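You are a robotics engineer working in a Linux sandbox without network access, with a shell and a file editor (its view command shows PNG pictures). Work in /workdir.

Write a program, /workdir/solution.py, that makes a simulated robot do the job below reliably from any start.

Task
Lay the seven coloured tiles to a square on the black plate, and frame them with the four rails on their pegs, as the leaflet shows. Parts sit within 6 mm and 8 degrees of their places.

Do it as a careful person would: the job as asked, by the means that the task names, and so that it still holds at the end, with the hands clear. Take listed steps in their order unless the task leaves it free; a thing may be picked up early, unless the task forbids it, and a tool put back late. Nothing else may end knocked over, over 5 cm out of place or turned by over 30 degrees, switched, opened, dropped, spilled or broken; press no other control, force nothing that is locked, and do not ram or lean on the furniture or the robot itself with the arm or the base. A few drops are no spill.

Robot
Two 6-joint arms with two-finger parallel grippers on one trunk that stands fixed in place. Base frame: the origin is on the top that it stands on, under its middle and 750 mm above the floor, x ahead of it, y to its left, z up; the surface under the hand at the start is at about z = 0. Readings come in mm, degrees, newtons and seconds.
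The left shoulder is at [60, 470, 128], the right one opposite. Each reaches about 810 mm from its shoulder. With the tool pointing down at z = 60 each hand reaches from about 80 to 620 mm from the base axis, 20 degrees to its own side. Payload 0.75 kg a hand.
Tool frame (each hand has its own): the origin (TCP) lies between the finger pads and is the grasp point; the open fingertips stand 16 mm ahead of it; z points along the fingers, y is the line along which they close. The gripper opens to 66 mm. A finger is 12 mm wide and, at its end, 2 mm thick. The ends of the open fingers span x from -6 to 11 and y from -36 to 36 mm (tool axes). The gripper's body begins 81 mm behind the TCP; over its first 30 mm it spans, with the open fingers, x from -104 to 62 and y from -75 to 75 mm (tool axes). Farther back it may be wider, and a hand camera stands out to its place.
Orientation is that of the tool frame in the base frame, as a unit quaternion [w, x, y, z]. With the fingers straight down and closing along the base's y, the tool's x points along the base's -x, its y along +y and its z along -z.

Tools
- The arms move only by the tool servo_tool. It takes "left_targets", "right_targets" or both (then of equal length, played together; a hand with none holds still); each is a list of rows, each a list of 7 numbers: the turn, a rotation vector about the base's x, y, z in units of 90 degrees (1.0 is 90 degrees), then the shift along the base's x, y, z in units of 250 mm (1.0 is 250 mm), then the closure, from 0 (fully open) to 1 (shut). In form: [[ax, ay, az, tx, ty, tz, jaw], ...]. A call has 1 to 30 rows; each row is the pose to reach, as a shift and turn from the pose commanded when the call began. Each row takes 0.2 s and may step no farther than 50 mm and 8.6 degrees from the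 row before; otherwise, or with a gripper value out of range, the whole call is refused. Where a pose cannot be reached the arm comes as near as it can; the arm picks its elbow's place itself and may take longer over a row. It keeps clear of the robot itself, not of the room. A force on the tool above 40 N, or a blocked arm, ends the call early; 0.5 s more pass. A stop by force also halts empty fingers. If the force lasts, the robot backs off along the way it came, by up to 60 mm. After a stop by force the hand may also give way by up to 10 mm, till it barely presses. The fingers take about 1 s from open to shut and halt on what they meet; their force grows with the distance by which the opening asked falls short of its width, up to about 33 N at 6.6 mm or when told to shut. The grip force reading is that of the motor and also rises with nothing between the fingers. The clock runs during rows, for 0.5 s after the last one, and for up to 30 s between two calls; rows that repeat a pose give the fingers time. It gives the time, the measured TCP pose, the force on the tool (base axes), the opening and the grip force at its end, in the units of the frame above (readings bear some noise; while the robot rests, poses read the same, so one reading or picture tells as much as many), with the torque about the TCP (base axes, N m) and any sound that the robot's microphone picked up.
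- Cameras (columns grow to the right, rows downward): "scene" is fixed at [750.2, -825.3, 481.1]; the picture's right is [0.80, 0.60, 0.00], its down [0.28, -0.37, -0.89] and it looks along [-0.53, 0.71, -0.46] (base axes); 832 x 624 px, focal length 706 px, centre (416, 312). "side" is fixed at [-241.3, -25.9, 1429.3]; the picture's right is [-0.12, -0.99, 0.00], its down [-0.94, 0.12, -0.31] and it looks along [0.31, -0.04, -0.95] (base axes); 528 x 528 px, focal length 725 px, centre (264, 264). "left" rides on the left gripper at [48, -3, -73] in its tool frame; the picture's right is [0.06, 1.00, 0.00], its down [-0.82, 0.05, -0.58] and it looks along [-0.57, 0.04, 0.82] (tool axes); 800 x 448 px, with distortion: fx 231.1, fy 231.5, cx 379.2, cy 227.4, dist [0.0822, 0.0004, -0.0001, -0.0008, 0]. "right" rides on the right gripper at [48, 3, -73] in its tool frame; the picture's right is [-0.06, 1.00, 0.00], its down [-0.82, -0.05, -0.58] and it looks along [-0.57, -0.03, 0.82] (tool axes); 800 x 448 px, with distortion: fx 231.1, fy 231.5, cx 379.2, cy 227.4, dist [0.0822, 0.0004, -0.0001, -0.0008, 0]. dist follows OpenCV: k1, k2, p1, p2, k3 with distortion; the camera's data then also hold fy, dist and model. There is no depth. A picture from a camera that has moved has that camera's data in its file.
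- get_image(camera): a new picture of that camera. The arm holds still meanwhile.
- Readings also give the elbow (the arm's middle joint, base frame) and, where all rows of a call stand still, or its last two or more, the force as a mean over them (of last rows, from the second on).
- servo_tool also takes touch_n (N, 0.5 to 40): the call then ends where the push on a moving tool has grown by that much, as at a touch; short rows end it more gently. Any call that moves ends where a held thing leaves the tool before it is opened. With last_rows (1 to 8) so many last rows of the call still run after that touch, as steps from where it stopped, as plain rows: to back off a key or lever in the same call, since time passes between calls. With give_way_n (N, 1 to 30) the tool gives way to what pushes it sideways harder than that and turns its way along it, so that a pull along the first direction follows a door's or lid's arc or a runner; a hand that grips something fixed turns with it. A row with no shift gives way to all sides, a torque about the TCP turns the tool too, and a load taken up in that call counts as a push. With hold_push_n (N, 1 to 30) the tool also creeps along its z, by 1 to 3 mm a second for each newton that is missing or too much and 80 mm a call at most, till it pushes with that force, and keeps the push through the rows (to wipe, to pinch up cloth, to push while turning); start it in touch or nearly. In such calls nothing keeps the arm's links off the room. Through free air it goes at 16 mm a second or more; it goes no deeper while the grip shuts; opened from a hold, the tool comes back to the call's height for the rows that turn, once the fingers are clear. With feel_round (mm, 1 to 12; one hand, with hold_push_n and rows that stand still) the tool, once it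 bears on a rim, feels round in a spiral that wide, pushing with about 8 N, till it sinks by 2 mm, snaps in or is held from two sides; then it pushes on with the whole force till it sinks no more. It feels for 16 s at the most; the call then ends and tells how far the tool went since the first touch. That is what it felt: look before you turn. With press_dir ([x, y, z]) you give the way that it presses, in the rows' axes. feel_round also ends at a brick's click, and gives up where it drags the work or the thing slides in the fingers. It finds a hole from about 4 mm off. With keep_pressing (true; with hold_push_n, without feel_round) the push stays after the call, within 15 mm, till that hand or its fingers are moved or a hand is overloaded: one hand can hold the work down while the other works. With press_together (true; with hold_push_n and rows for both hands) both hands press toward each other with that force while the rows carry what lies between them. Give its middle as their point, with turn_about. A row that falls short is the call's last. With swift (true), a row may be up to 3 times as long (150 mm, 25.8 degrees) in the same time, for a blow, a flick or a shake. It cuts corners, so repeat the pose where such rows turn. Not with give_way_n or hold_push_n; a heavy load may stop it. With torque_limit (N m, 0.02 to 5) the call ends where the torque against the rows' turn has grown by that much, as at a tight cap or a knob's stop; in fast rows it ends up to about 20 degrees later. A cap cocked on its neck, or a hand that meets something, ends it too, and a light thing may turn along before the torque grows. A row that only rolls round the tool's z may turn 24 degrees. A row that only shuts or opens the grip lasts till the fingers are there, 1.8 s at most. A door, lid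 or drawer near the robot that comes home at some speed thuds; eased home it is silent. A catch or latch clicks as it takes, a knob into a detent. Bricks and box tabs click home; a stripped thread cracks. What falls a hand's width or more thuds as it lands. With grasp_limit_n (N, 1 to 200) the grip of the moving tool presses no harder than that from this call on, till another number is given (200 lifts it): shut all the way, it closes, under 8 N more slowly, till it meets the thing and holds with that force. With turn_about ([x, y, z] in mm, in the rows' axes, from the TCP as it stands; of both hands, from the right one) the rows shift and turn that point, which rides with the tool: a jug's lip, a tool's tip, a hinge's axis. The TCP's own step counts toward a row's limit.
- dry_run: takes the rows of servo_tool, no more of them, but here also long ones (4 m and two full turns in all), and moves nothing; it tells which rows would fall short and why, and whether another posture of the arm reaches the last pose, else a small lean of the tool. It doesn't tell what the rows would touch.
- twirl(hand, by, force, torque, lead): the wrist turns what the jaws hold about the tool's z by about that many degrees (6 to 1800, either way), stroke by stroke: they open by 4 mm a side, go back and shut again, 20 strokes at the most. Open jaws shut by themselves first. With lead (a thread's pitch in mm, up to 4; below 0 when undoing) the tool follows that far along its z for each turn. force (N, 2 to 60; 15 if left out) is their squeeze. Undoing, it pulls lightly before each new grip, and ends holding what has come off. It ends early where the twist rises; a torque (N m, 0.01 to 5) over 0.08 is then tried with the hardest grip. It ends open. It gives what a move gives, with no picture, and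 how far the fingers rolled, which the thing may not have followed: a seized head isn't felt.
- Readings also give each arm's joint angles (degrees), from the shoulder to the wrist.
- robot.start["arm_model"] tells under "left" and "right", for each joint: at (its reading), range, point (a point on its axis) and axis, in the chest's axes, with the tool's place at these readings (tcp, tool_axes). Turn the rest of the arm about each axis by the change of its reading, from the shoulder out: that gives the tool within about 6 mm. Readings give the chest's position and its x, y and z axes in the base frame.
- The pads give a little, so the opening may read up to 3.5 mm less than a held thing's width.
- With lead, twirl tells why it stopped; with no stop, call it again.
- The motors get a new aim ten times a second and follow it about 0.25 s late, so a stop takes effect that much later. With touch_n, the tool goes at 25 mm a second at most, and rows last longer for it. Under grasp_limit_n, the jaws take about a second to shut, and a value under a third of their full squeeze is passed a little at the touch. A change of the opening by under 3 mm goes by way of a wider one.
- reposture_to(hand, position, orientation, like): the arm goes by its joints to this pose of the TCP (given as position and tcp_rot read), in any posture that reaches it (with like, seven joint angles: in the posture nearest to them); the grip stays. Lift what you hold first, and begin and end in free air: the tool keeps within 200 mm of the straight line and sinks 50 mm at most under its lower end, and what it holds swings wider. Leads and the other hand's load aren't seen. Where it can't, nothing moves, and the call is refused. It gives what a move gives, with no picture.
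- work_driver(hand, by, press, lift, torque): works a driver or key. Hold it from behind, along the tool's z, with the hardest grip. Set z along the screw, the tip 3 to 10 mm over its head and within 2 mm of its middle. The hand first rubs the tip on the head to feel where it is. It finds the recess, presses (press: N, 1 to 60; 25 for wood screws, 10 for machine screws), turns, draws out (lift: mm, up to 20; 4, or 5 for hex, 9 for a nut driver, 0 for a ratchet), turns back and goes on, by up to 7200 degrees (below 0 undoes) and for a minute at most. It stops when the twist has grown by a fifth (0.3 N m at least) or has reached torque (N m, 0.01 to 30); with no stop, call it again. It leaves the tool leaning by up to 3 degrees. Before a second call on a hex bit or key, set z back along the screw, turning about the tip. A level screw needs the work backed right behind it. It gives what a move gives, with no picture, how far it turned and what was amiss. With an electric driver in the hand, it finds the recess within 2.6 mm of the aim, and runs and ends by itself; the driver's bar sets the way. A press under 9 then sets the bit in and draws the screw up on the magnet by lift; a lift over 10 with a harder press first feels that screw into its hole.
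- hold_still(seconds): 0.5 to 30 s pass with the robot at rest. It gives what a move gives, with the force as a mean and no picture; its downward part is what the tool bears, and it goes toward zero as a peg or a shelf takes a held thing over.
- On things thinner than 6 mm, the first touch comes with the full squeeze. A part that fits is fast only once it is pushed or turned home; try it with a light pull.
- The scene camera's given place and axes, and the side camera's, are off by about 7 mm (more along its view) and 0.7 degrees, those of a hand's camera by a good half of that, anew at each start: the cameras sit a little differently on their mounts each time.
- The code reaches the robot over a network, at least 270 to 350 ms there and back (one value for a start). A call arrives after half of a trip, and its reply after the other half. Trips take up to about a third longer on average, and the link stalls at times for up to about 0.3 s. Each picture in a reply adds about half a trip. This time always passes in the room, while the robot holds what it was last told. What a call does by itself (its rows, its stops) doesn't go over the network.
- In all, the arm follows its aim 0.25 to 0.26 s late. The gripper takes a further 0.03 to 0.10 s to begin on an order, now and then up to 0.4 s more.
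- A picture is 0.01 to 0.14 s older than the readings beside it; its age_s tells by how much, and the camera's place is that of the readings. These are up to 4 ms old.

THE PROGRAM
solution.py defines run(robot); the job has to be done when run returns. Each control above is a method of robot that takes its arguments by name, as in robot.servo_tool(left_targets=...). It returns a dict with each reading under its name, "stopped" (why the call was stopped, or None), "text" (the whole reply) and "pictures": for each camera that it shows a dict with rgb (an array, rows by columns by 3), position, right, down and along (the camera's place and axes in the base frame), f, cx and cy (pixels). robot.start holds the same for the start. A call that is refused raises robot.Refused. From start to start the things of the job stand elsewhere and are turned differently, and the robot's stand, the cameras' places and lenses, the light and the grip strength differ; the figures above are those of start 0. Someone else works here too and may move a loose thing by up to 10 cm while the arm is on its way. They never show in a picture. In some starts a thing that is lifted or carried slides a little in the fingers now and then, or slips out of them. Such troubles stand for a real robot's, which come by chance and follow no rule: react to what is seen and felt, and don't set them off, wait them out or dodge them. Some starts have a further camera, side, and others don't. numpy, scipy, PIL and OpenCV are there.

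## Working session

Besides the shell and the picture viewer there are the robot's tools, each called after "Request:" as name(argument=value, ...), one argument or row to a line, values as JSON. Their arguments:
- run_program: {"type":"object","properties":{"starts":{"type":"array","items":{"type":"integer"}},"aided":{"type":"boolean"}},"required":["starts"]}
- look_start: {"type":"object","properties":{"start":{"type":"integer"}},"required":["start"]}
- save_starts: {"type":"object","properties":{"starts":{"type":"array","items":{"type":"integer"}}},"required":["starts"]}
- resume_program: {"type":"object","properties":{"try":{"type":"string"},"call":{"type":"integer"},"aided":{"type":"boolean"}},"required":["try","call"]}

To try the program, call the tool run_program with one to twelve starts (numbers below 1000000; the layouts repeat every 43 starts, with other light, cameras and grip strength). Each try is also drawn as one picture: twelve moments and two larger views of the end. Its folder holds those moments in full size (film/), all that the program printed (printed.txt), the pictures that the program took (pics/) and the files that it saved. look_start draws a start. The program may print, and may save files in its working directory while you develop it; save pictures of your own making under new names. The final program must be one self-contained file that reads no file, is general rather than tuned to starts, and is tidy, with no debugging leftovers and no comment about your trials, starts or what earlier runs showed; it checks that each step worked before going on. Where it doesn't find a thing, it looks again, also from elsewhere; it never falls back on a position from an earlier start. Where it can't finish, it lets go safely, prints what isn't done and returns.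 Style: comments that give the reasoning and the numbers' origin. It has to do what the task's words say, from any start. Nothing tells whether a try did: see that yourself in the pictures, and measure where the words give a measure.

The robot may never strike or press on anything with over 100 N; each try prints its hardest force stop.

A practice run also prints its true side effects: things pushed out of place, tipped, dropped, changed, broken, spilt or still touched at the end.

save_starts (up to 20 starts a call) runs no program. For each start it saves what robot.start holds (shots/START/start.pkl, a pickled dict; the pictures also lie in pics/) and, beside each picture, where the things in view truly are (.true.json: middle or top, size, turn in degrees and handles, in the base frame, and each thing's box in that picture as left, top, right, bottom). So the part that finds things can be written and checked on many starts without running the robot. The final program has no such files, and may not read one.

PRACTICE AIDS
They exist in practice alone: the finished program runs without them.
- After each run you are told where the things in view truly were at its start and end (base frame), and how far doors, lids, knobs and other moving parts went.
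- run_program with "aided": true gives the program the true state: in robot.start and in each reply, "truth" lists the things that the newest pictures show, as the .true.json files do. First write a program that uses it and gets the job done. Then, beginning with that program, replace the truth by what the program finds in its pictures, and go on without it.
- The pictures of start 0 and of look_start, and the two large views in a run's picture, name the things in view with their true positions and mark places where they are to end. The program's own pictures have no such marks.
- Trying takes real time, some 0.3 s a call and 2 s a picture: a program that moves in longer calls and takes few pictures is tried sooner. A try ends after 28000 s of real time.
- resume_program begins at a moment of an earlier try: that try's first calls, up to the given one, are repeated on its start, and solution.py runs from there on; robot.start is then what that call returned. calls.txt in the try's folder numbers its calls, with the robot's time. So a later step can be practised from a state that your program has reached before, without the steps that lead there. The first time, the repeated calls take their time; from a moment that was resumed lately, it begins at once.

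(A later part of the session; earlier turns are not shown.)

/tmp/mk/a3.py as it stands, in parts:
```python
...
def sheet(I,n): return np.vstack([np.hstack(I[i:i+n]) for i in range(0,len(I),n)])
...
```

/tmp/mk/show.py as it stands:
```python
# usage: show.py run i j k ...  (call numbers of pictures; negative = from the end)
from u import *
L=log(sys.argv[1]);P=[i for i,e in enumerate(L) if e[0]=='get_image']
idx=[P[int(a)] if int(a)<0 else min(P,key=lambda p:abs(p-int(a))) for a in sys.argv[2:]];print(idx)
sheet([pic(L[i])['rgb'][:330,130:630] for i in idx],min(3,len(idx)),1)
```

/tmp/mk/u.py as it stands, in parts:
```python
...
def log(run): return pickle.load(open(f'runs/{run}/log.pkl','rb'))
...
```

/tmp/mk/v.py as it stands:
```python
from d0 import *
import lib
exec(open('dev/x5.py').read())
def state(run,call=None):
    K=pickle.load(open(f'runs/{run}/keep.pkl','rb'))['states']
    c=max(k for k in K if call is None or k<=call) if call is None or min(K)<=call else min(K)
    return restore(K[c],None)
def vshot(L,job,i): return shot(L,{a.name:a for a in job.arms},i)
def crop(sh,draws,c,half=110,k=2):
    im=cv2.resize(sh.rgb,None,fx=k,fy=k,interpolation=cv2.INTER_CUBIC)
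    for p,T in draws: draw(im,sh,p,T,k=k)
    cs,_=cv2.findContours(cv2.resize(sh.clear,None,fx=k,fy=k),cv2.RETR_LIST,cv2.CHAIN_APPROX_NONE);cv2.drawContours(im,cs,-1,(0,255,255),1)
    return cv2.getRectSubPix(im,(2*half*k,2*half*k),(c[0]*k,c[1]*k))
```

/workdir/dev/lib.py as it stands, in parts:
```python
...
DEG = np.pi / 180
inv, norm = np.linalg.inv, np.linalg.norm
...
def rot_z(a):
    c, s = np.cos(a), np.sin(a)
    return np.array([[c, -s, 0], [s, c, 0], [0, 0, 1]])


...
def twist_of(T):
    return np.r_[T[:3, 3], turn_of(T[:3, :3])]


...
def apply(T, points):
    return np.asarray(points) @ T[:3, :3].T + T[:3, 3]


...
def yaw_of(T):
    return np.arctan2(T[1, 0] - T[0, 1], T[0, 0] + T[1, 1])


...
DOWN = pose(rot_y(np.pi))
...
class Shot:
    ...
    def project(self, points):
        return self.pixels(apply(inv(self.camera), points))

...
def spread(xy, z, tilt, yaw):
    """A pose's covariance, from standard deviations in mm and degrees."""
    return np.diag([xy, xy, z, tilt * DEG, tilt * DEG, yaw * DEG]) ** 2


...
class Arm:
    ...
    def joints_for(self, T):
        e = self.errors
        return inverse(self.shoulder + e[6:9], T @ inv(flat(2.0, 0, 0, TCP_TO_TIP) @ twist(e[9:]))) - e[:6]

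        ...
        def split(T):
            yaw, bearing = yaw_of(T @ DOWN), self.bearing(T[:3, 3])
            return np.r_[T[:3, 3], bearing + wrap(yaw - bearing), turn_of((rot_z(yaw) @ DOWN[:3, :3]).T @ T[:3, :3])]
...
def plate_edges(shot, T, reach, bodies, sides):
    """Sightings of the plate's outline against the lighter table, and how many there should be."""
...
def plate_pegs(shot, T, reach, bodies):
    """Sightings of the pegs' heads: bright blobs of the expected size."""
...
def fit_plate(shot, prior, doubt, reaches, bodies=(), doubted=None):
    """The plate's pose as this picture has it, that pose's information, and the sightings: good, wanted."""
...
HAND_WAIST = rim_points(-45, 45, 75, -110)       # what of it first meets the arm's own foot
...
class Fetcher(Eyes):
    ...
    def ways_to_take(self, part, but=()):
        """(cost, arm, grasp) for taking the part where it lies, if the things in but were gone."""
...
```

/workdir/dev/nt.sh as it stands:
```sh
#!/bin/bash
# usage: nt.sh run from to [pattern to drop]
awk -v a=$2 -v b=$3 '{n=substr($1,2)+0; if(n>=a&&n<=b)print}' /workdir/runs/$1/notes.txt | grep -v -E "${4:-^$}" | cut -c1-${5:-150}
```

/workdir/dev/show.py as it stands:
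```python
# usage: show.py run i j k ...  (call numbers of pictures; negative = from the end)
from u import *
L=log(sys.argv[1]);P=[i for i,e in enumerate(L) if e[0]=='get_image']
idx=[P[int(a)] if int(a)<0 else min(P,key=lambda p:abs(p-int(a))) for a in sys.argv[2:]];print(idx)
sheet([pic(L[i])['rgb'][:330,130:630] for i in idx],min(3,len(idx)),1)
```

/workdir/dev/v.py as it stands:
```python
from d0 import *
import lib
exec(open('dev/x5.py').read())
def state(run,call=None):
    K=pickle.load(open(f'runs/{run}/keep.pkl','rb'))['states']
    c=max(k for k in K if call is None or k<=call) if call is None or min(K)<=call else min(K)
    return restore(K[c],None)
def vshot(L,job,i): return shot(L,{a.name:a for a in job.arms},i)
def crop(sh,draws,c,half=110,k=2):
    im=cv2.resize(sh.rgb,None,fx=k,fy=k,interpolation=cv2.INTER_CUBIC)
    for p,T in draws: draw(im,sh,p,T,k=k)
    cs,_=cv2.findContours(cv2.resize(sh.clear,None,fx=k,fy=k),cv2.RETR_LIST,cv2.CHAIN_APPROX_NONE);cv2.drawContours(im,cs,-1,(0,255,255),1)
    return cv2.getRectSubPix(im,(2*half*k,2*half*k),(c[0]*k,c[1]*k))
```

```bash
cd /workdir && dev/nt.sh 025_start18 40 330 "laid|measure|staging|move |held|rehearse|  plate|release|KEPT" 150 | head -150
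```

```text
[41] right -100 n 108 [ 0.22 -0.08 -0.17  0.04 -0.2   0.1 ]
[41] calibrated right [0.26 1.23 0.61 0.97 0.85 0.74] [-0.    0.02 -0.09  4.96 -0.39 -1.03  0.   -0.    2.21  1.09 -0.14 -0.14 -0.2   0.13 -0.01]
[44] left 0 n 115 [  0.23 -23.88   5.1   -3.46   2.74   1.21]
[46] left 55 n 99 [ 0.36  0.94  0.92 -0.11  0.25 -0.1 ]
[48] left 100 n 105 [-0.23 -0.17 -0.48 -0.16 -0.28 -0.1 ]
[50] left 25 n 99 [ 0.09 -0.51 -0.42  0.23 -0.09  0.09]
[52] left -55 n 100 [ 0.5  -0.3  -0.46 -0.38 -0.1  -0.02]
[54] left -100 n 79 [ 0.29  0.67  0.5   0.32  0.27 -0.05]
[54] calibrated left [0.24 1.23 0.61 0.98 0.83 0.75 0.42 1.17 1.01 1.15 1.17 1.13] [-0.6   0.12  0.15  3.79  1.45  1.45 -0.7  -0.48  0.7   0.85 -0.18 
[54] leaflet [173.1  -15.6    0.01] 1549.79
[54] board 0.68 382.5 -197.5 -90.0
[54] spot pink 0.75 [210.36 309.28   1.91] 0.07
[54] spot blue 0.85 [498.24 343.2    4.82] 0.13
[54] spot yellow 0.83 [ 120.91 -170.07    3.49] 0.04
[54] spot orange 0.77 [195.83 183.06   3.05] 0.03
[54] spot red 0.92 [ 213.21 -273.93    3.35] 0.08
[54] spot purple 0.92 [335.8  198.71   2.74] 0.08
[54] spot green 0.93 [ 75.09 142.12   2.37] 0.05
[54] spot rail 0.92 [ 360.02 -196.81   15.81] 0.02
[54] spot rail 0.79 [ 409.12 -198.24   16.53] 0.07
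[54] spot rail 0.63 [ 478.43 -297.39   16.89] 8.7
[60] touch right [ 10. -30.] 90.0 1.31 [-0.5  0.  13.8]
[67] touch left [-30.  10.] 0.0 0.48 [ 0.5 -0.3 11.6]
[73] spot rail 0.75 [381.33 -87.81   5.66] 0.04
[73] fetch rail right 2.98 2.5
[80]   land [ 0.64 -0.13 -0.16] force [-0.1 -0.7 -1.2]
[82]   closed 16.8 18.0
[92]   entry [0. 0.] [-0.64 -0.12  0.98] [ 2.   4.1 -1. ]
[93]   seat 3.0 [ 0.76 -0.09  4.51] [1.8 2.1 1.7]
[94]   seat -2.0 [0.7  0.69 1.01] [-7.8 -9.6  1.8]
[95]   seated [ 0.35  0.3   0.75 -0.03] 0.44
[102]   inspected rail [ 0.52  0.37  0.56 -0.18] 0.09 False
[102] fetch rail right 0.0 0.0
[109]   land [0.84 0.   0.2 ] force [-4.6 -4.1 -1.1]
[111]   closed 16.8 18.0
[119]   entry [0. 0.] [-0.7   0.3   0.32] [ 0.7  0.6 -1.2]
[120]   seat 3.0 [ 0.17 -0.38  2.35] [-0.3  1.3  2.5]
[121]   seat -2.0 [0.67 0.47 0.64] [ -6.5 -11.7   5.9]
[122]   seated [0.58 0.32 0.49 0.08] 0.21
[129]   inspected rail [ 0.49  0.16  0.52 -0.26] 0.06 False
[129]   inspected rail [ 0.17  2.28  0.67 -0.04] 10.28 False
[129] TROUBLE a rail left the proper place
[135]   inspected rail [ 0.6   0.48  0.46 -0.23] 0.1 False
[139] relocate rail right 0.26 0.0 to [ 365.  -132.5   10. ] 0.0
[145]   land [-0.59 -0.55 -1.01] force [ 0.3 -0.1 -0.7]
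[147]   closed 16.8 18.0
[153]   set down [ 0.01 -0.4   1.19]
[156] fetch rail right 0.0 0.0
[162]   land [-1.65 -0.13 -0.53] force [-2.5 -0.1 -1.1]
[164]   closed 16.9 18.0
[171] find plate [328.39  30.53] 0.31 64 109
[177]   entry [0. 0.] [ 0.11 -0.08 -0.17] [-2.9 -4.7 -2.5]
[178]   seat 3.0 [0.4  0.46 0.84] [1.4 0.2 2.8]
[179]   seat -2.0 [0.57 0.62 0.66] [ 1.   0.5 14.5]
[180]   seated [0.78 0.34 0.86 0.03] 0.13
[188]   inspected rail [ 0.42  0.2   0.52 -0.22] 0.03 False
[188]   inspected rail [0.09 2.42 0.76 0.04] 9.57 False
[188] TROUBLE a rail left the proper place
[194]   inspected rail [ 0.41 -0.05  0.86 -0.31] 0.11 False
[194] relocate rail right 0.15 0.0 to [ 365. -170.   10.] 180.0
[202]   land [0.9  0.32 0.71] force [ 2.3  3.5 -0.7]
[204]   closed 16.8 18.0
[211]   set down [0.73 1.13 0.52]
[214] fetch rail right 0.0 0.0
[220]   land [ 0.31 -0.47  0.68] force [ 2.1  3.8 -0.2]
[222]   closed 16.8 18.0
[231]   entry [0. 0.] [ 0.86 -0.25 -0.19] [4.7 5.9 0. ]
[232]   seat 3.0 [-0.21  0.35  3.36] [-1.1 -0.3  2.8]
[233]   seat -2.0 [-0.41  0.19  0.84] [-1.1 -0.1  9.9]
[234]   seated [-0.58 -0.    0.76  0.08] 0.31
[241]   inspected rail [ 0.36  0.19  0.55 -0.35] 0.07 False
[241]   inspected rail [-0.32  0.19  0.59  0.12] 0.12 False
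[243] fetch pink left 0.67 0.0
[249]   land [-0.86  0.05  0.15] force [-1.9  0.2 -0.4]
[251]   closed 61.8 62.46
[260]   land [-1.28 -1.45 -0.11] room 8.52 3.64 [-9.79 10.05  1.09 -0.05] force [-1.3  2.7 -1.3]
[268]   inspected pink [-10.06   9.07   0.49   0.07] 0.14 False
[268]   inspected rail [ 0.21 -0.08  1.12 -0.16] 0.1 False
[268]   inspected rail [-0.2  -0.02  0.45  0.45] 0.03 False
[268] nudge pink 0 left 0.2 0.0 at 0.0 from [-10.06   9.07   0.49   0.07]
[274]   land [0.49 0.05 0.54] force [ 3.6 -6.1 -1.9]
[276]   pushed 29.95 30.0 height 3.14 gave [-0.1 -0.1 -0. ] force [ 3.8 -5.9 -1.5]
[283]   inspected pink [-1.57  0.85  0.49 -0.01] 0.11 False
[283]   inspected rail [ 0.15 -0.1   1.04 -0.23] 0.02 False
[283]   inspected rail [-0.19 -0.02  0.42  0.47] 0.02 False
[283] nudge pink 1 left 0.59 0.0 at 0.0 from [-1.57  0.85  0.49 -0.01]
[290]   land [-0.87 -1.26  1.07] force [ 1.3 -2.4 -0.6]
[292]   pushed 17.26 17.0 height 3.86 gave [-0.1 -0.   0.3] force [-1.2  2.4 -2.3]
[299]   inspected pink [0.61 3.17 0.43 0.12] 0.11 False
[299]   inspected rail [ 0.11 -0.08  1.05 -0.19] 0.02 False
[299]   inspected rail [-0.17 -0.    0.43  0.51] 0.03 False
[299] fetch blue left 0.0 0.0
[307]   land [-1.53  0.27 -0.62] force [-2.3  1.5 -2.2]
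[309]   land [-1.47  0.44 -0.99] force [ 0.7 -0.1 -1.1]
[311]   land [-0.04  0.74  0.36] force [-0.2 -0.6 -1. ]
[313]   closed 61.6 62.46
[322]   land [ 0.59 -0.12 -0.61] room 1.93 1.91 [-4.4   6.64  4.12  0.07] force [-1.3  3.5 -2.7]
[330]   inspected pink [0.78 3.51 0.59 0.08] 0.01 False
[330]   inspected blue [-4.79  6.71  0.7   0.29] 0.13 False
[330]   inspected rail [ 0.15  0.05  1.01 -0.12] 0.01 False
[330]   inspected rail [-0.07 -0.04  0.28  0.53] 0.05 False
[330] nudge blue 1 left 0.23 1.2 at 0.0 from [-4.79  6.71  0.7   0.29]
```

```bash
cd /workdir && grep -E "^\[(129|188)\].*measure" runs/025_start18/notes.txt | cut -c1-170; dev/nt.sh 025_start18 331 760 "laid|measure|staging|move |held|rehearse|  plate|release|KEPT|inspected rail|  land \[[^r]*force|closed" 130 | awk '/inspected/{if($3!="pink"&&$3!="blue")next}1' | head -120
```

```text
[129]   measure rail [402.23  40.3   14.52] 90.05 tilt 0.06 0.92 0.3 [0.57 0.53 0.61 0.29 0.92 0.92 0.95]
[129]   measure rail [338.03 -40.42  14.67] 0.26 tilt 10.28 0.88 0.19 [0.58 0.82 0.39 0.34 0.72 0.72 0.75]
[188]   measure rail [402.2   40.19  14.52] 90.16 tilt 0.03 0.83 0.31 [0.51 0.49 0.6  0.33 0.83 0.82 0.86]
[188]   measure rail [338.1  -40.51  14.76] 0.42 tilt 9.57 0.88 0.18 [0.59 0.82 0.39 0.32 0.78 0.78 0.81]
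[339]   pushed 28.07 28.0 height 2.42 gave [-1.08  0.13  0.06] force [-1.1  1.7 -0.7]
[346]   inspected pink [0.58 3.39 0.64 0.34] 0.03 False
[346]   inspected blue [ 2.12 -0.57  0.54  0.18] 0.05 False
[346] nudge pink 0 left 0.3 1.2 at 0.0 from [0.58 3.39 0.64 0.34]
[355]   pushed 15.25 14.9 height 2.77 gave [-1.9  -1.21  0.27] force [ 1.  -2.4 -0.6]
[362]   inspected pink [ 1.23 -0.52  0.79 -0.  ] 0.05 False
[362]   inspected blue [ 1.94 -0.64  0.89 -0.03] 0.01 False
[362] relocate yellow right 0.0 0.0 to [190.  55.   0.] 30.0
[380]   set down [-1.08 -1.93 -0.14]
[383] fetch yellow left 0.0 0.0
[400]   land [0.49 1.   1.98] room 3.54 2.09 [-0.88  1.09  7.04 -0.34] force [-1.   2.1  2.5]
[408]   inspected pink [ 1.27 -0.49  0.75  0.02] 0.04 False
[408]   inspected blue [ 1.93 -0.59  0.85  0.04] 0.01 False
[408] nudge yellow 0 left 1.93 0.0 at -22.5 from [2.08 3.26 0.3  5.03]
[415]   pushed 13.51 14.0 height 3.35 gave [ 0.2 -0.1  0.3] force [-2.5  2.1 -0.6]
[423]   inspected pink [ 1.2  -0.65  0.8  -0.14] 0.04 False
[423]   inspected blue [ 1.76 -0.68  0.73 -0.05] 0.03 False
[423] nudge yellow 1 left 0.61 0.0 at -4.5 from [-1.43 -1.96  0.7   3.2 ]
[431]   pushed 13.06 13.0 height 2.18 gave [-0.09 -0.2   0.2 ] force [ 2.1 -2.  -0.5]
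[438]   inspected pink [ 2.14 -0.24  2.56 -0.02] 0.07 False
[438]   inspected blue [ 2.83 -0.4   2.7   0.16] 0.06 False
[438] TROUBLE the pink tile does not lie flat
[446]   inspected blue [5.43 2.88 0.44 0.18] 0.03 False
[452] fetch pink left 24.0 0.0
[456] TROUBLE the pink tile is no longer where it was
[463]   inspected blue [ 1.83 -0.56  0.79 -0.03] 0.05 False
[467] spot pink 0.61 [371.98  30.54  17.3 ] 0.1
[467] fetch orange left 0.66 0.0
[485]   land [-0.47  0.73  1.88] room 4.51 20.0 [-2.27  0.56  6.84 -0.3 ] force [-3.4  5.4 -2.1]
[493]   inspected pink [ 1.21 -0.64  0.76 -0.11] 0.06 False
[493]   inspected blue [ 1.77 -0.68  0.67 -0.04] 0.02 False
[493] fetch red right 0.0 0.0
[511]   land [ 0.2  -0.01  0.13] room 1.42 5.61 [-3.55  0.19  6.15 -0.03] force [ 3.8  7.  -0.6]
[518]   inspected pink [ 1.02 -0.92  0.45 -0.01] 0.06 False
[518]   inspected blue [ 1.56 -0.97  0.66  0.04] 0.03 False
[518] fetch purple left 0.0 0.0
[538]   land [ 0.01  0.14 -0.62] room 2.04 2.01 [-3.34  3.25  0.57 -0.07] force [-2.5  3.4 -1.4]
[546]   inspected pink [ 1.27 -0.6   0.88 -0.11] 0.01 False
[546]   inspected blue [ 2.09 -0.81  0.91 -0.25] 0.02 False
[547] fetch green left 0.0 0.0
[564] TROUBLE the green tile slipped out of the fingers
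[571]   inspected pink [ 1.18 -0.67  0.7   0.03] 0.02 False
[571]   inspected blue [ 2.06 -0.9   0.77 -0.24] 0.03 False
[577] spot green 0.59 [319.71  71.86  20.82] 5.34
[577] nudge green 0 left 0.28 1.2 at 3.0 from [-7.7   9.16  3.96 -6.89]
[586]   pushed 33.78 34.0 height 8.26 gave [-0.74 -0.64  0.06] force [ 0.2 -0.1 -1. ]
[593]   inspected pink [ 1.14 -0.64  0.62 -0.01] 0.01 False
[593]   inspected blue [ 2.04 -0.88  0.67 -0.3 ] 0.03 False
[593] nudge purple 0 left 0.4 1.2 at -1.5 from [-3.79  5.57  1.06  0.45]
[600]   pushed 21.81 22.0 height 3.24 gave [-0.9  -0.5  -0.06] force [-1.4  1.4 -1.6]
[608]   inspected pink [ 1.15 -0.57  0.86 -0.04] 0.03 False
[608]   inspected blue [ 2.08 -0.83  0.97 -0.29] 0.04 False
[608] nudge purple 1 left 2.59 1.2 at -9.0 from [-5.23 -3.18  1.1   0.27]
[617]   pushed 21.17 21.0 height 2.79 gave [-0.34 -0.31  0.17] force [-0.3  0.6 -0.9]
[624]   inspected pink [ 1.34 -0.92  0.93  0.13] 0.04 False
[624]   inspected blue [ 2.   -0.91  0.91 -0.21] 0.02 False
[624] nudge yellow 0 left 2.19 1.2 at 10.5 from [ 0.58  4.14  0.78 -1.96]
[631]   pushed 21.53 22.0 height 3.81 gave [-0.25 -0.05  1.42] force [-3.2  3.2 -1.3]
[639]   inspected pink [ 1.55 -1.02  0.93 -0.07] 0.04 False
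[639]   inspected blue [ 2.   -0.88  0.77 -0.2 ] 0.02 False
[639] nudge red 1 left 0.56 1.2 at 6.0 from [-0.62 -2.4   1.03 -2.67]
[643] find plate [ 383.1  -198.93] -1.08 41 61
[654] find plate [ 381.47 -190.57] -1.17 122 123
[659]   inspected pink [ 1.72 -0.99  0.    0.02] 0.0 True
[659]   inspected blue [ 2.21 -0.86 -0.   -0.21] 0.02 True
[659] TROUBLE the pink tile and the yellow tile and the orange tile and the red tile and the purple tile and the green tile and a 
[672]   inspected blue [ 2.21 -0.86 -0.   -0.21] 0.02 True
[677] spot pink 0.88 [364.38  62.73   3.42] 0.16
[681] spot yellow 0.73 [355.12 116.81   2.68] 0.03
[685] spot orange 0.82 [298.18  64.31   2.91] 0.05
[689] spot red 0.78 [271.67  43.77   6.42] 3.82
[693] spot purple 0.8 [278.25 109.37   2.86] 0.02
[697] spot green 0.58 [324.26  91.76   6.06] 2.92
[701] spot rail 0.73 [392.01  68.21   3.69] 14.3
[705] spot rail 0.59 [325.31 -24.42  10.64] 39.91
[705] fetch rail right 2.04 0.0
[719] find plate [ 351.33 -189.63] -1.24 73 90
[727]   entry [0. 0.] [-0.34 -0.84  1.47] [-1.8 -2.4 -0.5]
[728]   seat 3.0 [-0.06 -1.58  2.37] [-0.3 -0.6  1.9]
[729]   seat -2.0 [-0.19  0.09 -2.76] [1.3 1.  7.7]
[730]   seated [-0.44 -0.67 -2.75 -0.03] 0.12
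[733] TROUBLE a rail slipped out of the fingers
[739] find plate [ 384.16 -192.22] -1.22 107 142
[743] find plate [ 381.65 -190.19] -1.11 113 115
[749]   inspected blue [ 2.21 -0.86 -0.   -0.21] 0.02 True
[753] spot rail 0.69 [381.21 -94.09  15.97] 7.27
[757] fetch rail right 2.0 0.0
```

```bash
cd /workdir && grep -E "^\[(43[4-8]|64[0-9])\].*(plate|move)" runs/025_start18/notes.txt | cut -c1-150; cat > dev/pl.py <<'E'
# usage: pl.py run call ... : plate sightings drawn on the picture
from v import *
lib.note=lambda *a:None
ims=[]
for a in sys.argv[1:]:
    run,call=a.split(':');L=log(run);call=int(call)
    job=state(run,call);sh=vshot(L,job,call);sc=job.scene
    T,info,good,wanted=fit_plate(sh,sc.anchor,spread(0.8,0.6,0.15,0.25),(4,2),sc.parts)
    S,w=plate_edges(sh,T,2,sc.parts,range(4));S+=plate_pegs(sh,T,5,sc.parts)
    im=sh.rgb.copy()
    for k in range(4):
        R=rot_z(k*np.pi/2)
        for z in (4,14):
            uv=sh.project(apply(T,np.c_[np.full(50,100),np.linspace(-100,100,50),np.full(50,z)]@R.T))
            for u,v in uv:
                if 0<u<799 and 0<v<447: im[int(v+.5),int(u+.5)]=(0,0,255)
    for _,_,pts,_,_ in S:
        for u,v in sh.project(apply(T,pts)): cv2.circle(im,(int(u+.5),int(v+.5)),2,(255,0,0),1)
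    print(a,good,wanted,twist_of(inv(sc.anchor)@T)/[1,1,1,DEG,DEG,DEG])
    ims.append(im)
sheet(ims,2,1)
E
python3 dev/pl.py 025_start18:435 025_start18:438 025_start18:641 025_start23:405
```

```text
[434] move left [314.19  31.35 105.  ] 0.0 1 miss [-0.77 -0.66 -2.78] None
[435]   plate [329.19  31.35] [-1.02 -0.35 -0.21  0.02  0.15  0.01] 86 82
[437] move left [344.19  31.35 105.  ] 180.0 1 miss [2.11 0.25 0.73] None
[438]   plate [327.44  30.85] [ 0.   -0.    0.39 -0.01  0.    0.  ] 55 49
[640] move left [257.95   7.58  61.6 ] -89.63 1 miss [ 1.3  -0.58  6.11] None
[641]   plate [328.6   29.95] [ 0.   -0.    0.07 -0.   -0.   -0.  ] 16 25
[642] move left [313.6   29.95 170.  ] 0.0 1 miss [-0.96  0.55 -6.43] None
[643]   plate [328.6   29.95] [-0.43  1.09  0.32  0.04  0.04 -0.22] 61 53
[643] find plate [ 383.1  -198.93] -1.08 41 61
[644] move left [ 312.31 -220.59   61.59] -91.08 1 miss [-37.05 162.01 -34.65] None
[648] move left [270. 440. 210.] -45.0 1 miss [-2.18  2.85 -9.95] None
[649] move right [ 368.1  -198.93  105.  ] 0.0 1 miss [ 0.66 -1.53  0.94] None
025_start18:435 84 80 [-0.49  0.71 -0.11  0.03  0.12  0.13]
025_start18:438 55 49 [-0.98  0.7   0.49 -0.01 -0.01 -0.01]
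025_start18:641 15 25 [ 0.34 -0.13  0.13 -0.   -0.    0.03]
025_start23:405 12 22 [ 0.   -0.07 -0.01  0.    0.   -0.04]
```

View /workdir/v/a.png

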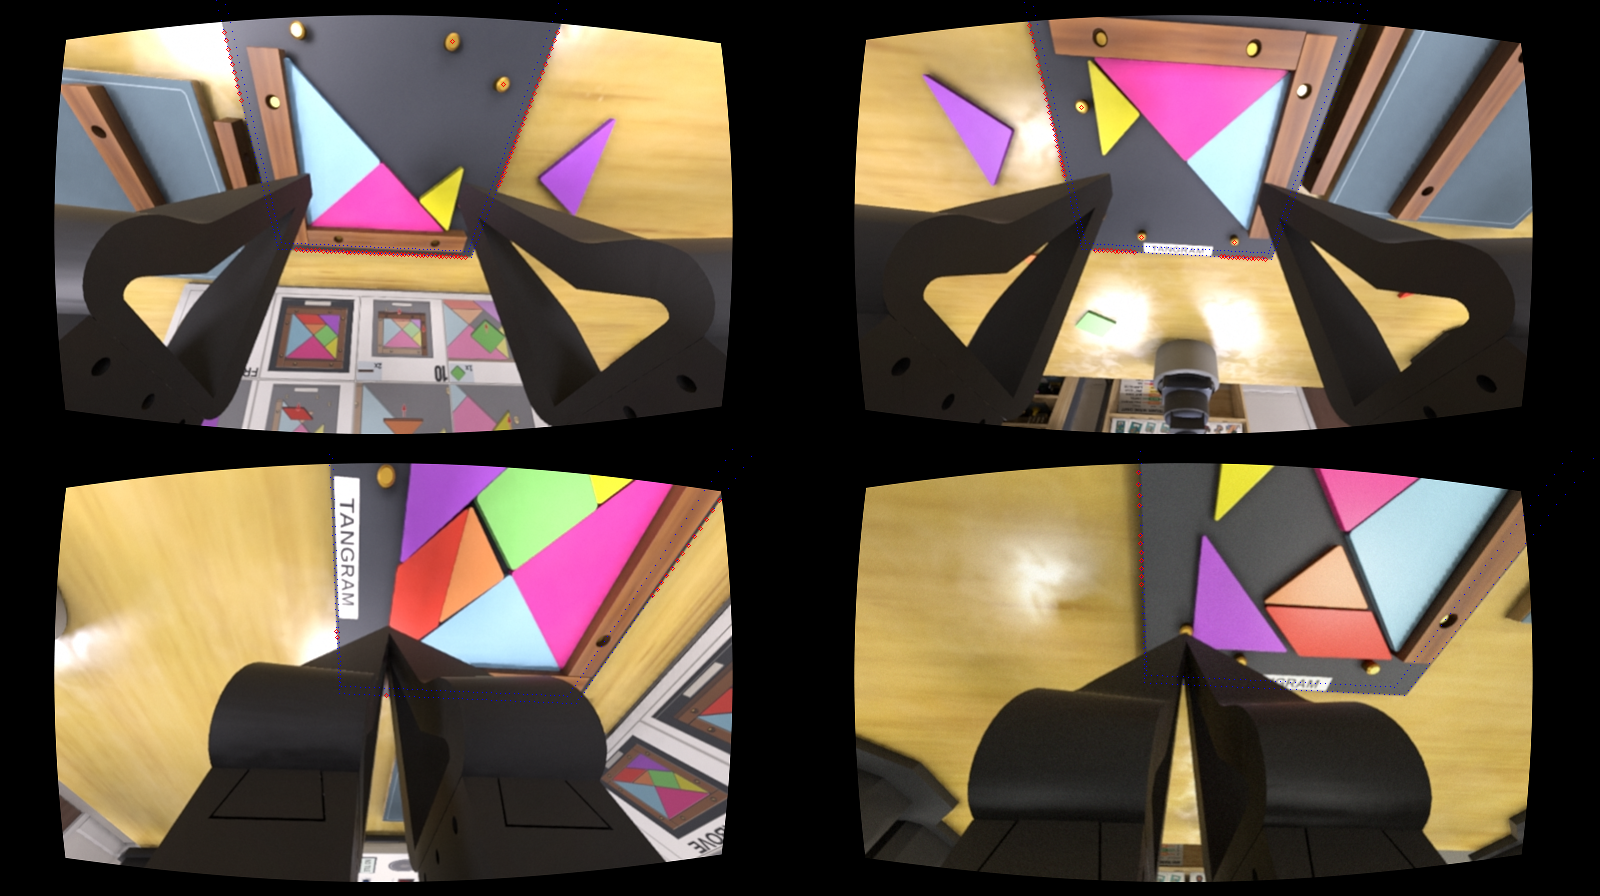

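```bash
cd /workdir && dev/nt.sh 025_start13 54 1100 "laid|measure|staging|move |held|rehearse|  plate|release|KEPT|inspected|  land \[[^r]*force|pushed|nudge|seat" 120 | head -110
```

```text
[54] left -100 n 89 [ 0.16  0.4  -0.05  0.06  0.3   0.  ]
[54] calibrated left [1.12 0.96 0.69 1.27 0.61 1.38 1.23 1.13 1.1  0.79 0.88 0.81] [ 0.43  0.1  -0.23 -1.25  1.05 -0.08 
[54] leaflet [182.4   -8.2   -0.01] 1782.43
[54] board 0.73 337.5 -310.0 -90.0
[54] spot pink 0.85 [167.24 194.28   3.47] 0.13
[54] spot blue 0.86 [409.8  233.82   3.83] 0.15
[54] spot yellow 0.84 [104.27  26.47   3.34] 0.01
[54] spot orange 0.78 [180.18 120.45   4.44] 0.03
[54] spot red 0.91 [ 139.44 -357.57    2.53] 0.13
[54] spot purple 0.87 [296.91  98.36   3.75] 0.07
[54] spot green 0.92 [273.26 169.46   3.67] 0.01
[54] spot rail 0.9 [ 313.02 -310.62   16.86] 0.03
[54] spot rail 0.81 [ 123.13 -227.21    6.45] 0.05
[54] spot rail 0.79 [ 365.89 -419.54   11.96] 11.46
[54] spot rail 0.71 [ 414.08 -309.77   17.21] 0.16
[60] touch right [-30.  10.] -0.0 1.56 [-1.7 -4.9 15.2]
[67] touch left [10. 50.] -90.0 1.36 [ 1.2 -0.5 15.4]
[68] fetch rail right 0.0 0.0
[77]   closed 17.0 18.0
[86]   entry [0. 0.] [-0.2  -0.65 -0.16] [-1.1  0.1 -0.5]
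[96] fetch rail right 0.0 0.0
[104]   closed 17.0 18.0
[113]   entry [0. 0.] [-0.17  0.38  0.23] [ 0.8  1.5 -0.1]
[123] relocate pink left 0.0 0.0 to [227.5  67.5   0. ] -90.0
[133]   closed 62.0 62.46
[139]   set down [1.35 1.36 0.79]
[142] fetch pink right 1.27 0.0
[155]   closed 62.0 62.46
[164]   land [ 0.17 -0.34  0.74] room 8.58 2.62 [-8.59 11.16  2.71 -0.04] force [-1.2 -2.6 -2.7]
[200] relocate blue left 0.0 0.0 to [215.   67.5   0. ] 0.0
[209]   closed 62.0 62.46
[212] TROUBLE the blue tile slipped out of the fingers
[225] spot blue 0.65 [301.88 128.51   8.02] 0.32
[225] relocate blue left 0.0 0.0 to [227.5  67.5   0. ] 0.0
[233]   closed 61.8 62.46
[239]   set down [-0.04 -0.26  0.01]
[242] fetch blue right 0.9 0.0
[253]   closed 62.0 62.46
[262]   land [ 0.01  0.06 -0.37] room 2.23 2.27 [-4.49  6.62  6.53 -0.26] force [-2.6 -3.8 -1.6]
[318] relocate yellow right 5.89 2.0 to [ 140.  -107.5    0. ] 30.0
[320] TROUBLE seen from close by, the yellow tile needs another grasp
[345] relocate yellow left 5.89 2.0 to [265.  55.   0.] 180.0
[347] TROUBLE seen from close by, the yellow tile needs another grasp
[361] relocate yellow left 6.55 3.12 to [265.  55.   0.] 180.0
[370]   closed 0.0 30.46
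[371] TROUBLE the fingers did not close on the yellow tile
[387] relocate yellow right 6.43 3.5 to [ 140.  -107.5    0. ] 30.0
[397]   closed 30.0 30.46
[404] TROUBLE the yellow tile slipped out of the fingers
[414] spot yellow 0.88 [ 140.84 -118.48    3.04] 0.01
[414] fetch yellow right 0.0 0.0
[422]   closed 30.0 30.46
[430]   land [-0.8  -1.73 -0.04] room 4.25 4.31 [-1.22  0.88  8.12 -0.01] force [-2.4 -4.7 -3. ]
[450] fetch orange left 2.68 0.0
[459]   closed 30.0 30.46
[462] TROUBLE the orange tile slipped out of the fingers
[473] spot orange 0.92 [174.2   67.76   3.49] 0.02
[473] fetch orange right 0.73 0.0
[482]   closed 30.0 30.46
[485] TROUBLE the orange tile slipped out of the fingers
[495] spot orange 0.9 [183.14  71.56   2.39] 0.02
[495] fetch orange right 0.0 0.0
[508]   closed 30.0 30.46
[517]   land [ 0.42  0.02 -0.26] room 7.89 2.01 [-4.84  3.09  1.58  0.16] force [ 0.8  0.2 -0.2]
[576] relocate red right 3.35 1.85 to [ 140. -145.    0.] 30.0
[585]   closed 30.2 31.6
[591]   set down [ 0.49 -0.09  0.32]
[594] fetch red right 0.0 0.0
[604]   closed 30.5 31.6
[612]   land [-0.18 -1.84 -1.58] room 1.69 -0.38 [-3.71 -1.9   4.09  0.01] force [-0.6  0.7 -0.1]
[616]   land [0.54 0.64 0.47] room 1.21 6.33 [-2.97  0.34  6.18  0.07] force [-0.2 -1.9 -1.2]
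[623] fetch purple left 0.0 0.0
[632]   closed 43.0 43.71
[641]   land [-0.18  1.02 -0.98] room 1.27 0.77 [-3.28  4.13  4.25 -0.03] force [-1.8  3.2 -1.8]
[646]   land [0.78 0.84 0.13] room 1.46 3.31 [-2.32  3.94  5.41 -0.02] force [-1.3  4.7 -2. ]
[654] fetch green left 0.03 0.0
[664]   closed 43.5 44.85
[673]   land [ 0.67 -0.36 -0.08] room 2.27 4.12 [ 0.73  2.08  4.8  -0.28] force [ 3.3 -8.5 -1.1]
[750] overhang [0.8, 0.84, -1.17, -2.57]
[754] fetch rail right 3.97 0.0
[756] TROUBLE seen from close by, a rail needs another grasp
[762] overhang [0.82, 0.81, -1.15, -2.62]
[762] fetch rail right 2.26 0.0
[771]   closed 17.0 18.0
[781]   entry [0. 0.] [-0.39  0.01  1.16] [ 0.3 -0.6 -1.3]
[791] overhang [0.8, 0.7, -1.27, -2.56]
[791] fetch rail right 3.05 2.5
[800]   closed 13.5 18.0
[802] TROUBLE a rail slipped out of the fingers
[813] spot rail 0.75 [ 366.81 -455.7     7.65] 89.86
[813] overhang [0.9, 0.72, -1.03, -2.58]
[817] fetch rail right 0.0 0.0
[826]   closed 17.0 18.0
[829] TROUBLE a rail slipped out of the fingers
[840] spot rail 0.7 [ 336.97 -388.12   15.43] 0.09
[840] overhang [0.75, 0.7, -1.02, -2.58]
[840] fetch rail right 1.0 1.0
[848]   closed 17.0 18.0
[854] find plate [ 341.3  -298.68] 0.77 50 82
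[860]   entry [0. 0.] [-0.73 -0.94 -0.06] [-1.6 -3.1  0.1]
[868]   entry [0. 0.] [ 1.14  1.18 -0.52] [2.5 2.2 1.2]
[872]   entry [0. 0.] [0.92 0.39 0.83] [1.7 0.3 0.5]
[882] find plate [ 334.68 -303.36] 0.82 81 114
[886] find plate [ 334.8  -303.06] 0.81 79 115
[894] find plate [ 334.71 -303.48] 0.85 80 115
[894] TROUBLE the pink tile and the blue tile and the yellow tile and the orange tile and the red tile and the purple ti
[900] spot pink 0.91 [315.47 -59.54   3.  ] 0.11
[931] spot orange 0.63 [257.26 -73.03   2.85] 0.03
[931] spot red 0.62 [229.38 -85.56   3.21] 0.04
[931] spot purple 0.5 [235.42 -32.51  11.46] 2.51
```

```bash
cd /workdir && dev/nt.sh 025_start21 60 330 "laid|staging|held|  plate|release|KEPT|inspected|pushed|nudge|seat|rehearse|measure rail|entry" 150 | awk '/relocate pink|fetch pink/{p=1}p' | head -70
```

```text
[161] relocate pink left 5.79 4.5 to [190.  117.5   0. ] 0.0
[162] move left [213.74 386.71  57.33] -45.67 1 miss [-0.98 -0.28 -1.3 ] None
[163]   measure pink [196.23 414.31  -0.37] 22.42 tilt 0.02 1.0 0.16 [0.7 1.  1. ]
[165]   measure pink [196.21 414.55  -0.08] 22.46 tilt 0.02 1.0 0.14 [0.7 1.  1. ]
[168]   land [-0.25  0.28 -0.28] force [-1.8  2.5  0. ]
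[170]   closed 0.0 33.91
[171] TROUBLE the fingers did not close on the pink tile
[174] move left [312.51 126.86 105.  ] 0.0 1 miss [-0.26  0.16  1.06] None
[177] move left [342.51 126.86 105.  ] 180.0 1 miss [ 0.75 -0.23 -1.71] None
[181] move left [271.21 284.65  85.  ] 120.0 1 miss [0.42 0.77 0.36] None
[184] move left [326.11 489.55  85.  ] -150.0 1 miss [ 1.72 -1.16  1.17] None
[185]   measure pink [179.31 412.71   0.01] 23.48 tilt 0.01 0.35 1.52 [-0.18  0.1   0.35]
[185]   measure orange [217.87 288.03  -0.17] 174.48 tilt 0.01 1.0 0.5 [0.7 1.  1. ]
[185]   measure pink [180.71 408.92   0.33] 23.16 tilt 0.03 0.27 1.45 [-0.2   0.08  0.27]
[185]   measure orange [217.09 282.7    0.32] 174.21 tilt 0.02 1.0 1.26 [0.7 1.  1. ]
[192] relocate pink left 7.31 6.0 to [190.  117.5   0. ] 0.0
[193] move left [214.62 389.35  57.13] -45.04 1 miss [-2.44 -1.52 -0.97] None
[194]   measure pink [189.97 417.2    0.01] 23.71 tilt 0.0 0.07 4.07 [-0.26  0.06  0.07]
[194] TROUBLE the pink tile is no longer where it was
[197] move left [312.51 126.86 105.  ] 0.0 1 miss [ 2.81  2.47 -1.07] None
[200] move left [342.51 126.86 105.  ] 180.0 1 miss [-3.42 -0.71  0.52] None
[204] move left [271.21 284.65 130.  ] 120.0 1 miss [-0.37  1.21  0.18] None
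[207] move left [326.11 489.55 130.  ] -150.0 1 miss [ 1.1  -1.94  0.77] None
[208]   measure orange [217.38 287.76  -0.22] 174.5 tilt 0.02 1.0 0.52 [0.7 1.  1. ]
[208]   measure orange [217.48 282.37   0.12] 174.32 tilt 0.01 0.98 1.09 [0.7  0.98 0.98]
[208]   measure pink [164.81 446.48   0.79] 22.8 tilt 0.12 0.52 0.7 [0.24 0.49 0.52]
[208] spot pink 0.52 [164.81 446.48   3.29] 0.12
[209] move left [294.72 521.48  85.  ] -150.0 1 miss [-0.3  -1.62  0.7 ] None
[212] move left [217.31 355.55  85.  ] 120.0 2 miss [ 0.64  4.26 -1.88] None
[213]   measure pink [165.64 444.51   0.04] 22.57 tilt 0.01 0.5 1.13 [0.2 0.5 0.5]
[213]   measure pink [165.21 445.46  -0.02] 23.42 tilt 0.01 0.45 0.66 [0.12 0.45 0.45]
[214] relocate pink left 8.09 7.62 to [190.  117.5   0. ] 0.0
[216] move left [183.37 421.4   60.16] -44.72 1 miss [-0.53 -1.2   0.97] None
[217]   measure pink [164.93 447.23  -0.  ] 23.23 tilt 0.0 0.53 0.4 [0.23 0.53 0.53]
[219]   measure pink [165.14 447.45   0.  ] 23.38 tilt 0.01 0.53 0.36 [0.23 0.53 0.53]
[221]   land [ 0.72  0.36 -0.32] force [-0.8  0.1  0.4]
[223]   closed 0.0 33.91
[224] TROUBLE the fingers did not close on the pink tile
[227] move left [312.51 126.86 105.  ] 0.0 1 miss [-1.15  1.81 -3.13] None
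[230] move left [342.51 126.86 105.  ] 180.0 1 miss [ 2.07 -1.55  2.17] None
[232] move left [295.05 522.45  85.  ] -150.0 1 miss [-2.97  1.73  1.19] None
[235] move left [217.64 356.52  85.  ] 120.0 2 miss [ 0.97  0.55 -1.11] None
[236]   measure pink [165.87 444.45   0.07] 22.62 tilt 0.01 0.5 1.13 [0.2 0.5 0.5]
[236]   measure pink [165.11 445.88  -0.06] 23.27 tilt 0.01 0.43 0.72 [0.17 0.43 0.43]
[237] relocate pink left 9.59 9.12 to [190.  117.5   0. ] 0.0
[239] move left [183.96 422.55  59.32] -44.12 1 miss [ 0.72 -0.65  1.65] None
[240]   measure pink [165.28 447.2    0.  ] 23.2 tilt 0.0 0.52 0.41 [0.23 0.52 0.52]
[242]   measure pink [165.3  447.36  -0.  ] 23.28 tilt 0.0 0.55 0.35 [0.28 0.55 0.55]
[244]   land [-0.59 -1.13 -0.4 ] force [-1.8  0.2  1.6]
[246]   closed 0.0 33.91
[247] TROUBLE the fingers did not close on the pink tile
[250] move left [312.51 126.86 105.  ] 0.0 1 miss [ 0.69  3.52 -1.96] None
[253] move left [342.51 126.86 105.  ] 180.0 1 miss [ 0.5  -1.65 -1.23] None
[255] move left [295.2  522.36  85.  ] -150.0 1 miss [-3.11 -0.9  -0.99] None
[258] move left [217.8  356.43  85.  ] 120.0 2 miss [1.87 0.1  3.27] None
[259]   measure pink [161.97 444.24   0.16] 22.84 tilt 0.01 0.45 1.19 [0.15 0.45 0.45]
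[259]   measure pink [160.3  447.49   0.  ] 24.01 tilt 0.0 0.45 0.67 [0.13 0.43 0.45]
[261] relocate pink left 11.08 10.62 to [190.  117.5   0. ] 0.0
[263] move left [184.07 422.43  59.31] -44.22 1 miss [-1.13  0.27 -0.76] None
[264]   measure pink [161.53 446.81  -0.02] 23.62 tilt 0.0 0.47 0.43 [0.17 0.47 0.47]
[264] TROUBLE the pink tile is no longer where it was
[267] move left [312.51 126.86 105.  ] 0.0 1 miss [-0.68  0.38 -1.41] None
[270] move left [342.51 126.86 105.  ] 180.0 1 miss [ 1.69  0.58 -0.49] None
[274] move left [217.8  356.43 130.  ] 120.0 1 miss [-2.11 -0.19  1.65] None
[277] move left [256.23 499.86 130.  ] -150.0 2 miss [ 2.79 -0.54  1.32] None
[278]   measure pink [188.87 431.23  -0.23] 43.92 tilt 0.01 0.28 0.74 [-0.01  0.17  0.28]
[278]   measure pink [412.5 427.5   0. ] 144.0 tilt 0.0 0.0 5.87 [-0.3  0.   0. ]
[281] move left [252.5 302.6  85. ] 120.0 2 miss [-2.04  0.77 -1.57] None
[284] move left [307.4 507.5  85. ] -150.0 1 miss [ 0.55 -0.69  0.68] None
[285]   measure pink [188.11 433.49  -0.06] 44.29 tilt 0.01 0.24 0.89 [-0.04  0.18  0.24]
```

```bash
cd /workdir && dev/nt.sh 025_start13 318 404 "laid|staging|held|  plate|release|KEPT|inspected|pushed|nudge|seat|rehearse|measure rail|entry" 150 | head -50
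```

```text
[318] relocate yellow right 5.89 2.0 to [ 140.  -107.5    0. ] 30.0
[319] move right [124.88  21.86  56.77] 75.65 1 miss [ 2.52 -4.63 -1.11] None
[320]   measure yellow [105.44  28.12   0.21] 75.48 tilt 0.01 1.0 0.33 [0.7 1.  1. ]
[320] TROUBLE seen from close by, the yellow tile needs another grasp
[323] move right [264.01 -75.12 105.  ] 0.0 1 miss [ 0.59 -0.41 -0.01] None
[325] move right [279.01 -90.12 105.  ] 90.0 1 miss [0.2  1.59 0.26] None
[326]   measure pink [322.97 -72.57  13.95] 0.59 tilt 0.01 0.96 0.22 [0.66 0.96 0.96 0.99]
[326]   measure blue [ 281.54 -118.26   13.78] 0.16 tilt 0.03 0.92 0.18 [0.56 0.91 0.91 0.95]
[327] move right [295.81 -49.35  61.6 ] 45.7 1 miss [-1.19 -0.54 -1.62] None
[331]   land [ 0.11 -0.21 -0.  ] force [ 0.1 -0.4 -0.3]
[336] move right [262.87 -75.74 105.  ] 0.0 1 miss [-0.32 -0.15 -0.23] None
[338] move right [277.87 -90.74 105.  ] 90.0 1 miss [ 1.45 -0.24 -0.1 ] None
[339]   measure pink [321.77 -76.59  14.06] 0.58 tilt 0.02 0.95 0.22 [0.65 0.95 0.95 0.98]
[339]   measure blue [ 279.9  -119.29   13.5 ] 0.51 tilt 0.03 0.99 0.21 [0.67 0.99 0.99 1.02]
[340] move right [210.44  28.12  85.  ] 180.0 1 miss [-1.1   0.38 -0.49] None
[342] move right [ 270. -440.  210.] 45.0 1 miss [-0.38  1.11 -0.48] None
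[343] move left [105.44 178.12  85.  ] -90.0 2 miss [ 4.36 -0.62  1.71] None
[344]   measure yellow [103.57  26.58   0.21] 75.63 tilt 0.02 0.98 0.75 [0.68 0.98 0.98]
[344]   measure orange [179.1  122.26   0.03] 115.07 tilt 0.0 1.0 0.77 [0.7 1.  1. ]
[344]   measure yellow [106.91  26.37  -0.01] 75.65 tilt 0.0 1.0 0.88 [0.68 1.   1.  ]
[344]   measure orange [181.89 121.16   0.05] 115.35 tilt 0.0 1.0 1.1 [0.7 1.  1. ]
[345] relocate yellow left 5.89 2.0 to [265.  55.   0.] 180.0
[346] move left [124.86  21.78  56.79] -104.35 2 miss [-4.4   2.33 -2.25] None
[347]   measure yellow [105.55  27.3    0.34] 75.5 tilt 0.01 1.0 0.31 [0.7 1.  1. ]
[347] TROUBLE seen from close by, the yellow tile needs another grasp
[350] move left [277.87 -15.74 105.  ] -90.0 1 miss [ 4.29  2.81 -2.66] None
[352] move left [270. 440. 210.] -45.0 1 miss [-2.07 -3.8   4.28] None
[353] move right [262.87 -75.74 105.  ] 0.0 1 miss [ 0.47 -2.68  0.53] None
[354]   measure pink [322.16 -77.62  14.6 ] 0.49 tilt 0.06 0.94 0.24 [0.65 0.94 0.94 0.97]
[354]   measure blue [ 279.96 -120.2    14.95] 0.43 tilt 0.03 0.78 0.24 [0.48 0.8  0.8  0.81]
[356] move right [210.55  27.3   85.  ] 180.0 1 miss [ 0.86  1.79 -1.17] None
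[358] move right [ 270. -440.  210.] 45.0 1 miss [-1.34 -0.59  1.54] None
[359] move left [105.55 177.3   85.  ] -90.0 2 miss [ 2.05 -1.34  1.04] None
[360]   measure yellow [103.48  26.65   0.23] 75.48 tilt 0.02 1.0 0.77 [0.7 1.  1. ]
[360]   measure orange [179.15 122.15   0.04] 115.9 tilt 0.0 1.0 0.8 [0.7 1.  1. ]
[360]   measure yellow [107.06  26.17  -0.02] 75.53 tilt 0.0 1.0 0.87 [0.7 1.  1. ]
[360]   measure orange [182.03 121.15   0.05] 115.39 tilt 0.0 1.0 1.2 [0.7 1.  1. ]
[361] relocate yellow left 6.55 3.12 to [265.  55.   0.] 180.0
[363] move left [111.67  24.98  58.89] 75.53 1 miss [-3.27  2.55 -2.58] None
[364]   measure yellow [105.37  28.08   0.26] 75.36 tilt 0.0 1.0 0.28 [0.7 1.  1. ]
[366]   measure yellow [105.77  27.73   0.45] 75.42 tilt 0.0 1.0 0.22 [0.7 1.  1. ]
[368]   land [ 0.39  0.51 -0.23] force [-0.5  0.7 -1.6]
[370]   closed 0.0 30.46
[371] TROUBLE the fingers did not close on the yellow tile
[375] move left [279.04 -15.07 105.  ] -90.0 1 miss [ 0.59 -2.25 -3.06] None
[377] move left [270. 440. 210.] -45.0 1 miss [-1.55  0.13  4.09] None
[378] move right [264.04 -75.07 105.  ] 0.0 1 miss [-2.52  1.3  -1.33] None
[379]   measure pink [322.22 -76.95  14.53] 0.49 tilt 0.05 0.94 0.25 [0.63 0.94 0.94 0.97]
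[379]   measure blue [ 280.03 -119.52   14.86] 0.34 tilt 0.03 0.84 0.24 [0.54 0.84 0.84 0.87]
[381] move right [210.77  27.73  85.  ] 180.0 1 miss [ 3.12 -0.56 -0.71] None
```

```bash
cd /workdir && cat > dev/dr.py <<'E'
from v import *
run=sys.argv[1];L=log(run)
for i in range(int(sys.argv[2]),int(sys.argv[3])+1):
    if L[i][0]=='dry_run': print(i,len(list(L[i][1].values())[0]),L[i][2]['text'][:330].replace('\n',' '))
E
python3 dev/dr.py 025_start21 140 162; cat > dev/w.py <<'E'
from v import *
lib.note=lambda *a:None
job=state(sys.argv[1],int(sys.argv[2]));p=job.scene.tiles[sys.argv[3]]
for c,arm,g in job.ways_to_take(p)[:int(sys.argv[4])]:
    T=p.T@g.approach
    print(round(c,1),arm.name,'g',round(g.cost,1),'w',round(g.width),T[:3,3],'yaw',round(yaw_of(T@DOWN)/DEG),'axis',T[:3,2],'r',round(norm(T[:2,3]-arm.shoulder[:2])),'waist',round(norm(apply(T,HAND_WAIST)[:, :2] - arm.shoulder[:2], axis=1).min()),arm.joints_for(T)/DEG)
E
python3 dev/w.py 025_start21 160 pink 14; grep "spot pink" runs/025_start21/notes.txt | head -1; python3 dev/show.py 025_start21 163 185 217
```

```text
158 7 left hand would fall short: row 4, 5 (row 4: the arm would meet the robot's body; short by 33.0 mm and 0.0 degrees; another posture of the arm reaches the last pose)
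159 13 left hand would fall short: row 6, 7, 8, 9, 10, 11, 12, 13 (row 6: joint 6 at its end (1 is at the shoulder); short by 7.0 mm and 89.0 degrees; no clear posture reaches the last pose from here; it does with the tool turned by [-6.0, 12.0, 6.0] degrees about the base axes)
160 7 left hand would fall short: row 4, 5 (row 4: the arm would meet the robot's body; short by 33.0 mm and 0.0 degrees; another posture of the arm reaches the last pose)
161 6 every row is in reach
4.3 left g 3.1 w 62 [186.82 409.3    5.32] yaw -68 axis [-0.16  0.39 -0.91] r 141 waist 111 [-41.77  -5.65 146.4   10.08  62.05  16.52]
5.4 left g 3.1 w 62 [186.82 409.3    5.32] yaw 112 axis [-0.16  0.39 -0.91] r 141 waist 111 [ -41.04   -6.93  147.11   10.34   62.56 -162.84]
5.8 left g 4.5 w 34 [214.4  387.75   3.67] yaw -45 axis [ 0. -0. -1.] r 175 waist 122 [-27.7  -17.73 152.69  -1.79  44.52  15.75]
5.8 left g 4.6 w 62 [186.82 409.3    5.32] yaw -68 axis [-0.16  0.39 -0.91] r 141 waist 111 [-41.77  -5.65 146.4   10.08  62.05  16.52]
6.3 left g 5.1 w 62 [186.82 409.31   6.52] yaw -68 axis [-0.16  0.39 -0.91] r 141 waist 111 [-41.77  -5.9  146.32  10.05  62.37  16.59]
6.9 left g 4.6 w 62 [186.82 409.3    5.32] yaw 112 axis [-0.16  0.39 -0.91] r 141 waist 111 [ -41.04   -6.93  147.11   10.34   62.56 -162.84]
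6.9 left g 4.5 w 34 [214.4  387.75   3.67] yaw 135 axis [ 0. -0. -1.] r 175 waist 122 [ -26.97  -18.89  153.65   -1.8    44.77 -163.51]
7.3 left g 5.1 w 62 [186.82 409.31   6.52] yaw 112 axis [-0.16  0.39 -0.91] r 141 waist 111 [ -41.04   -7.17  147.03   10.31   62.88 -162.76]
7.6 left g 7.6 w 34 [214.4  387.76   5.78] yaw -45 axis [-0.3   0.3  -0.91] r 175 waist 173 [-33.49   1.73 137.02   3.44  65.39   6.77]
7.6 left g 7.6 w 53 [198.65 403.76   5.74] yaw -45 axis [-0.3   0.3  -0.91] r 154 waist 150 [-32.46  -1.68 141.47   3.96  64.28   7.4 ]
7.8 left g 1.5 w 62 [186.82 409.3    4.25] yaw -68 axis [-0.08  0.19 -0.98] r 141 waist 85 [-35.35 -16.47 152.91   6.03  53.52  25.41]
8.5 left g 8.1 w 62 [186.82 409.3    5.32] yaw -57 axis [-0.23  0.35 -0.91] r 141 waist 126 [-37.47  -4.51 145.06   7.    63.01  11.87]
8.6 left g 1.5 w 62 [186.82 409.3    4.25] yaw 112 axis [-0.08  0.19 -0.98] r 141 waist 85 [ -34.22  -17.69  153.61    6.24   53.97 -153.54]
8.8 left g 4.5 w 53 [198.65 403.76   3.63] yaw -45 axis [ 0. -0. -1.] r 154 waist 100 [-25.28 -22.5  156.42  -1.8   45.57  18.17]
[54] spot pink 0.9 [196.18 413.09   3.91] 0.1
[163, 185, 217]
```

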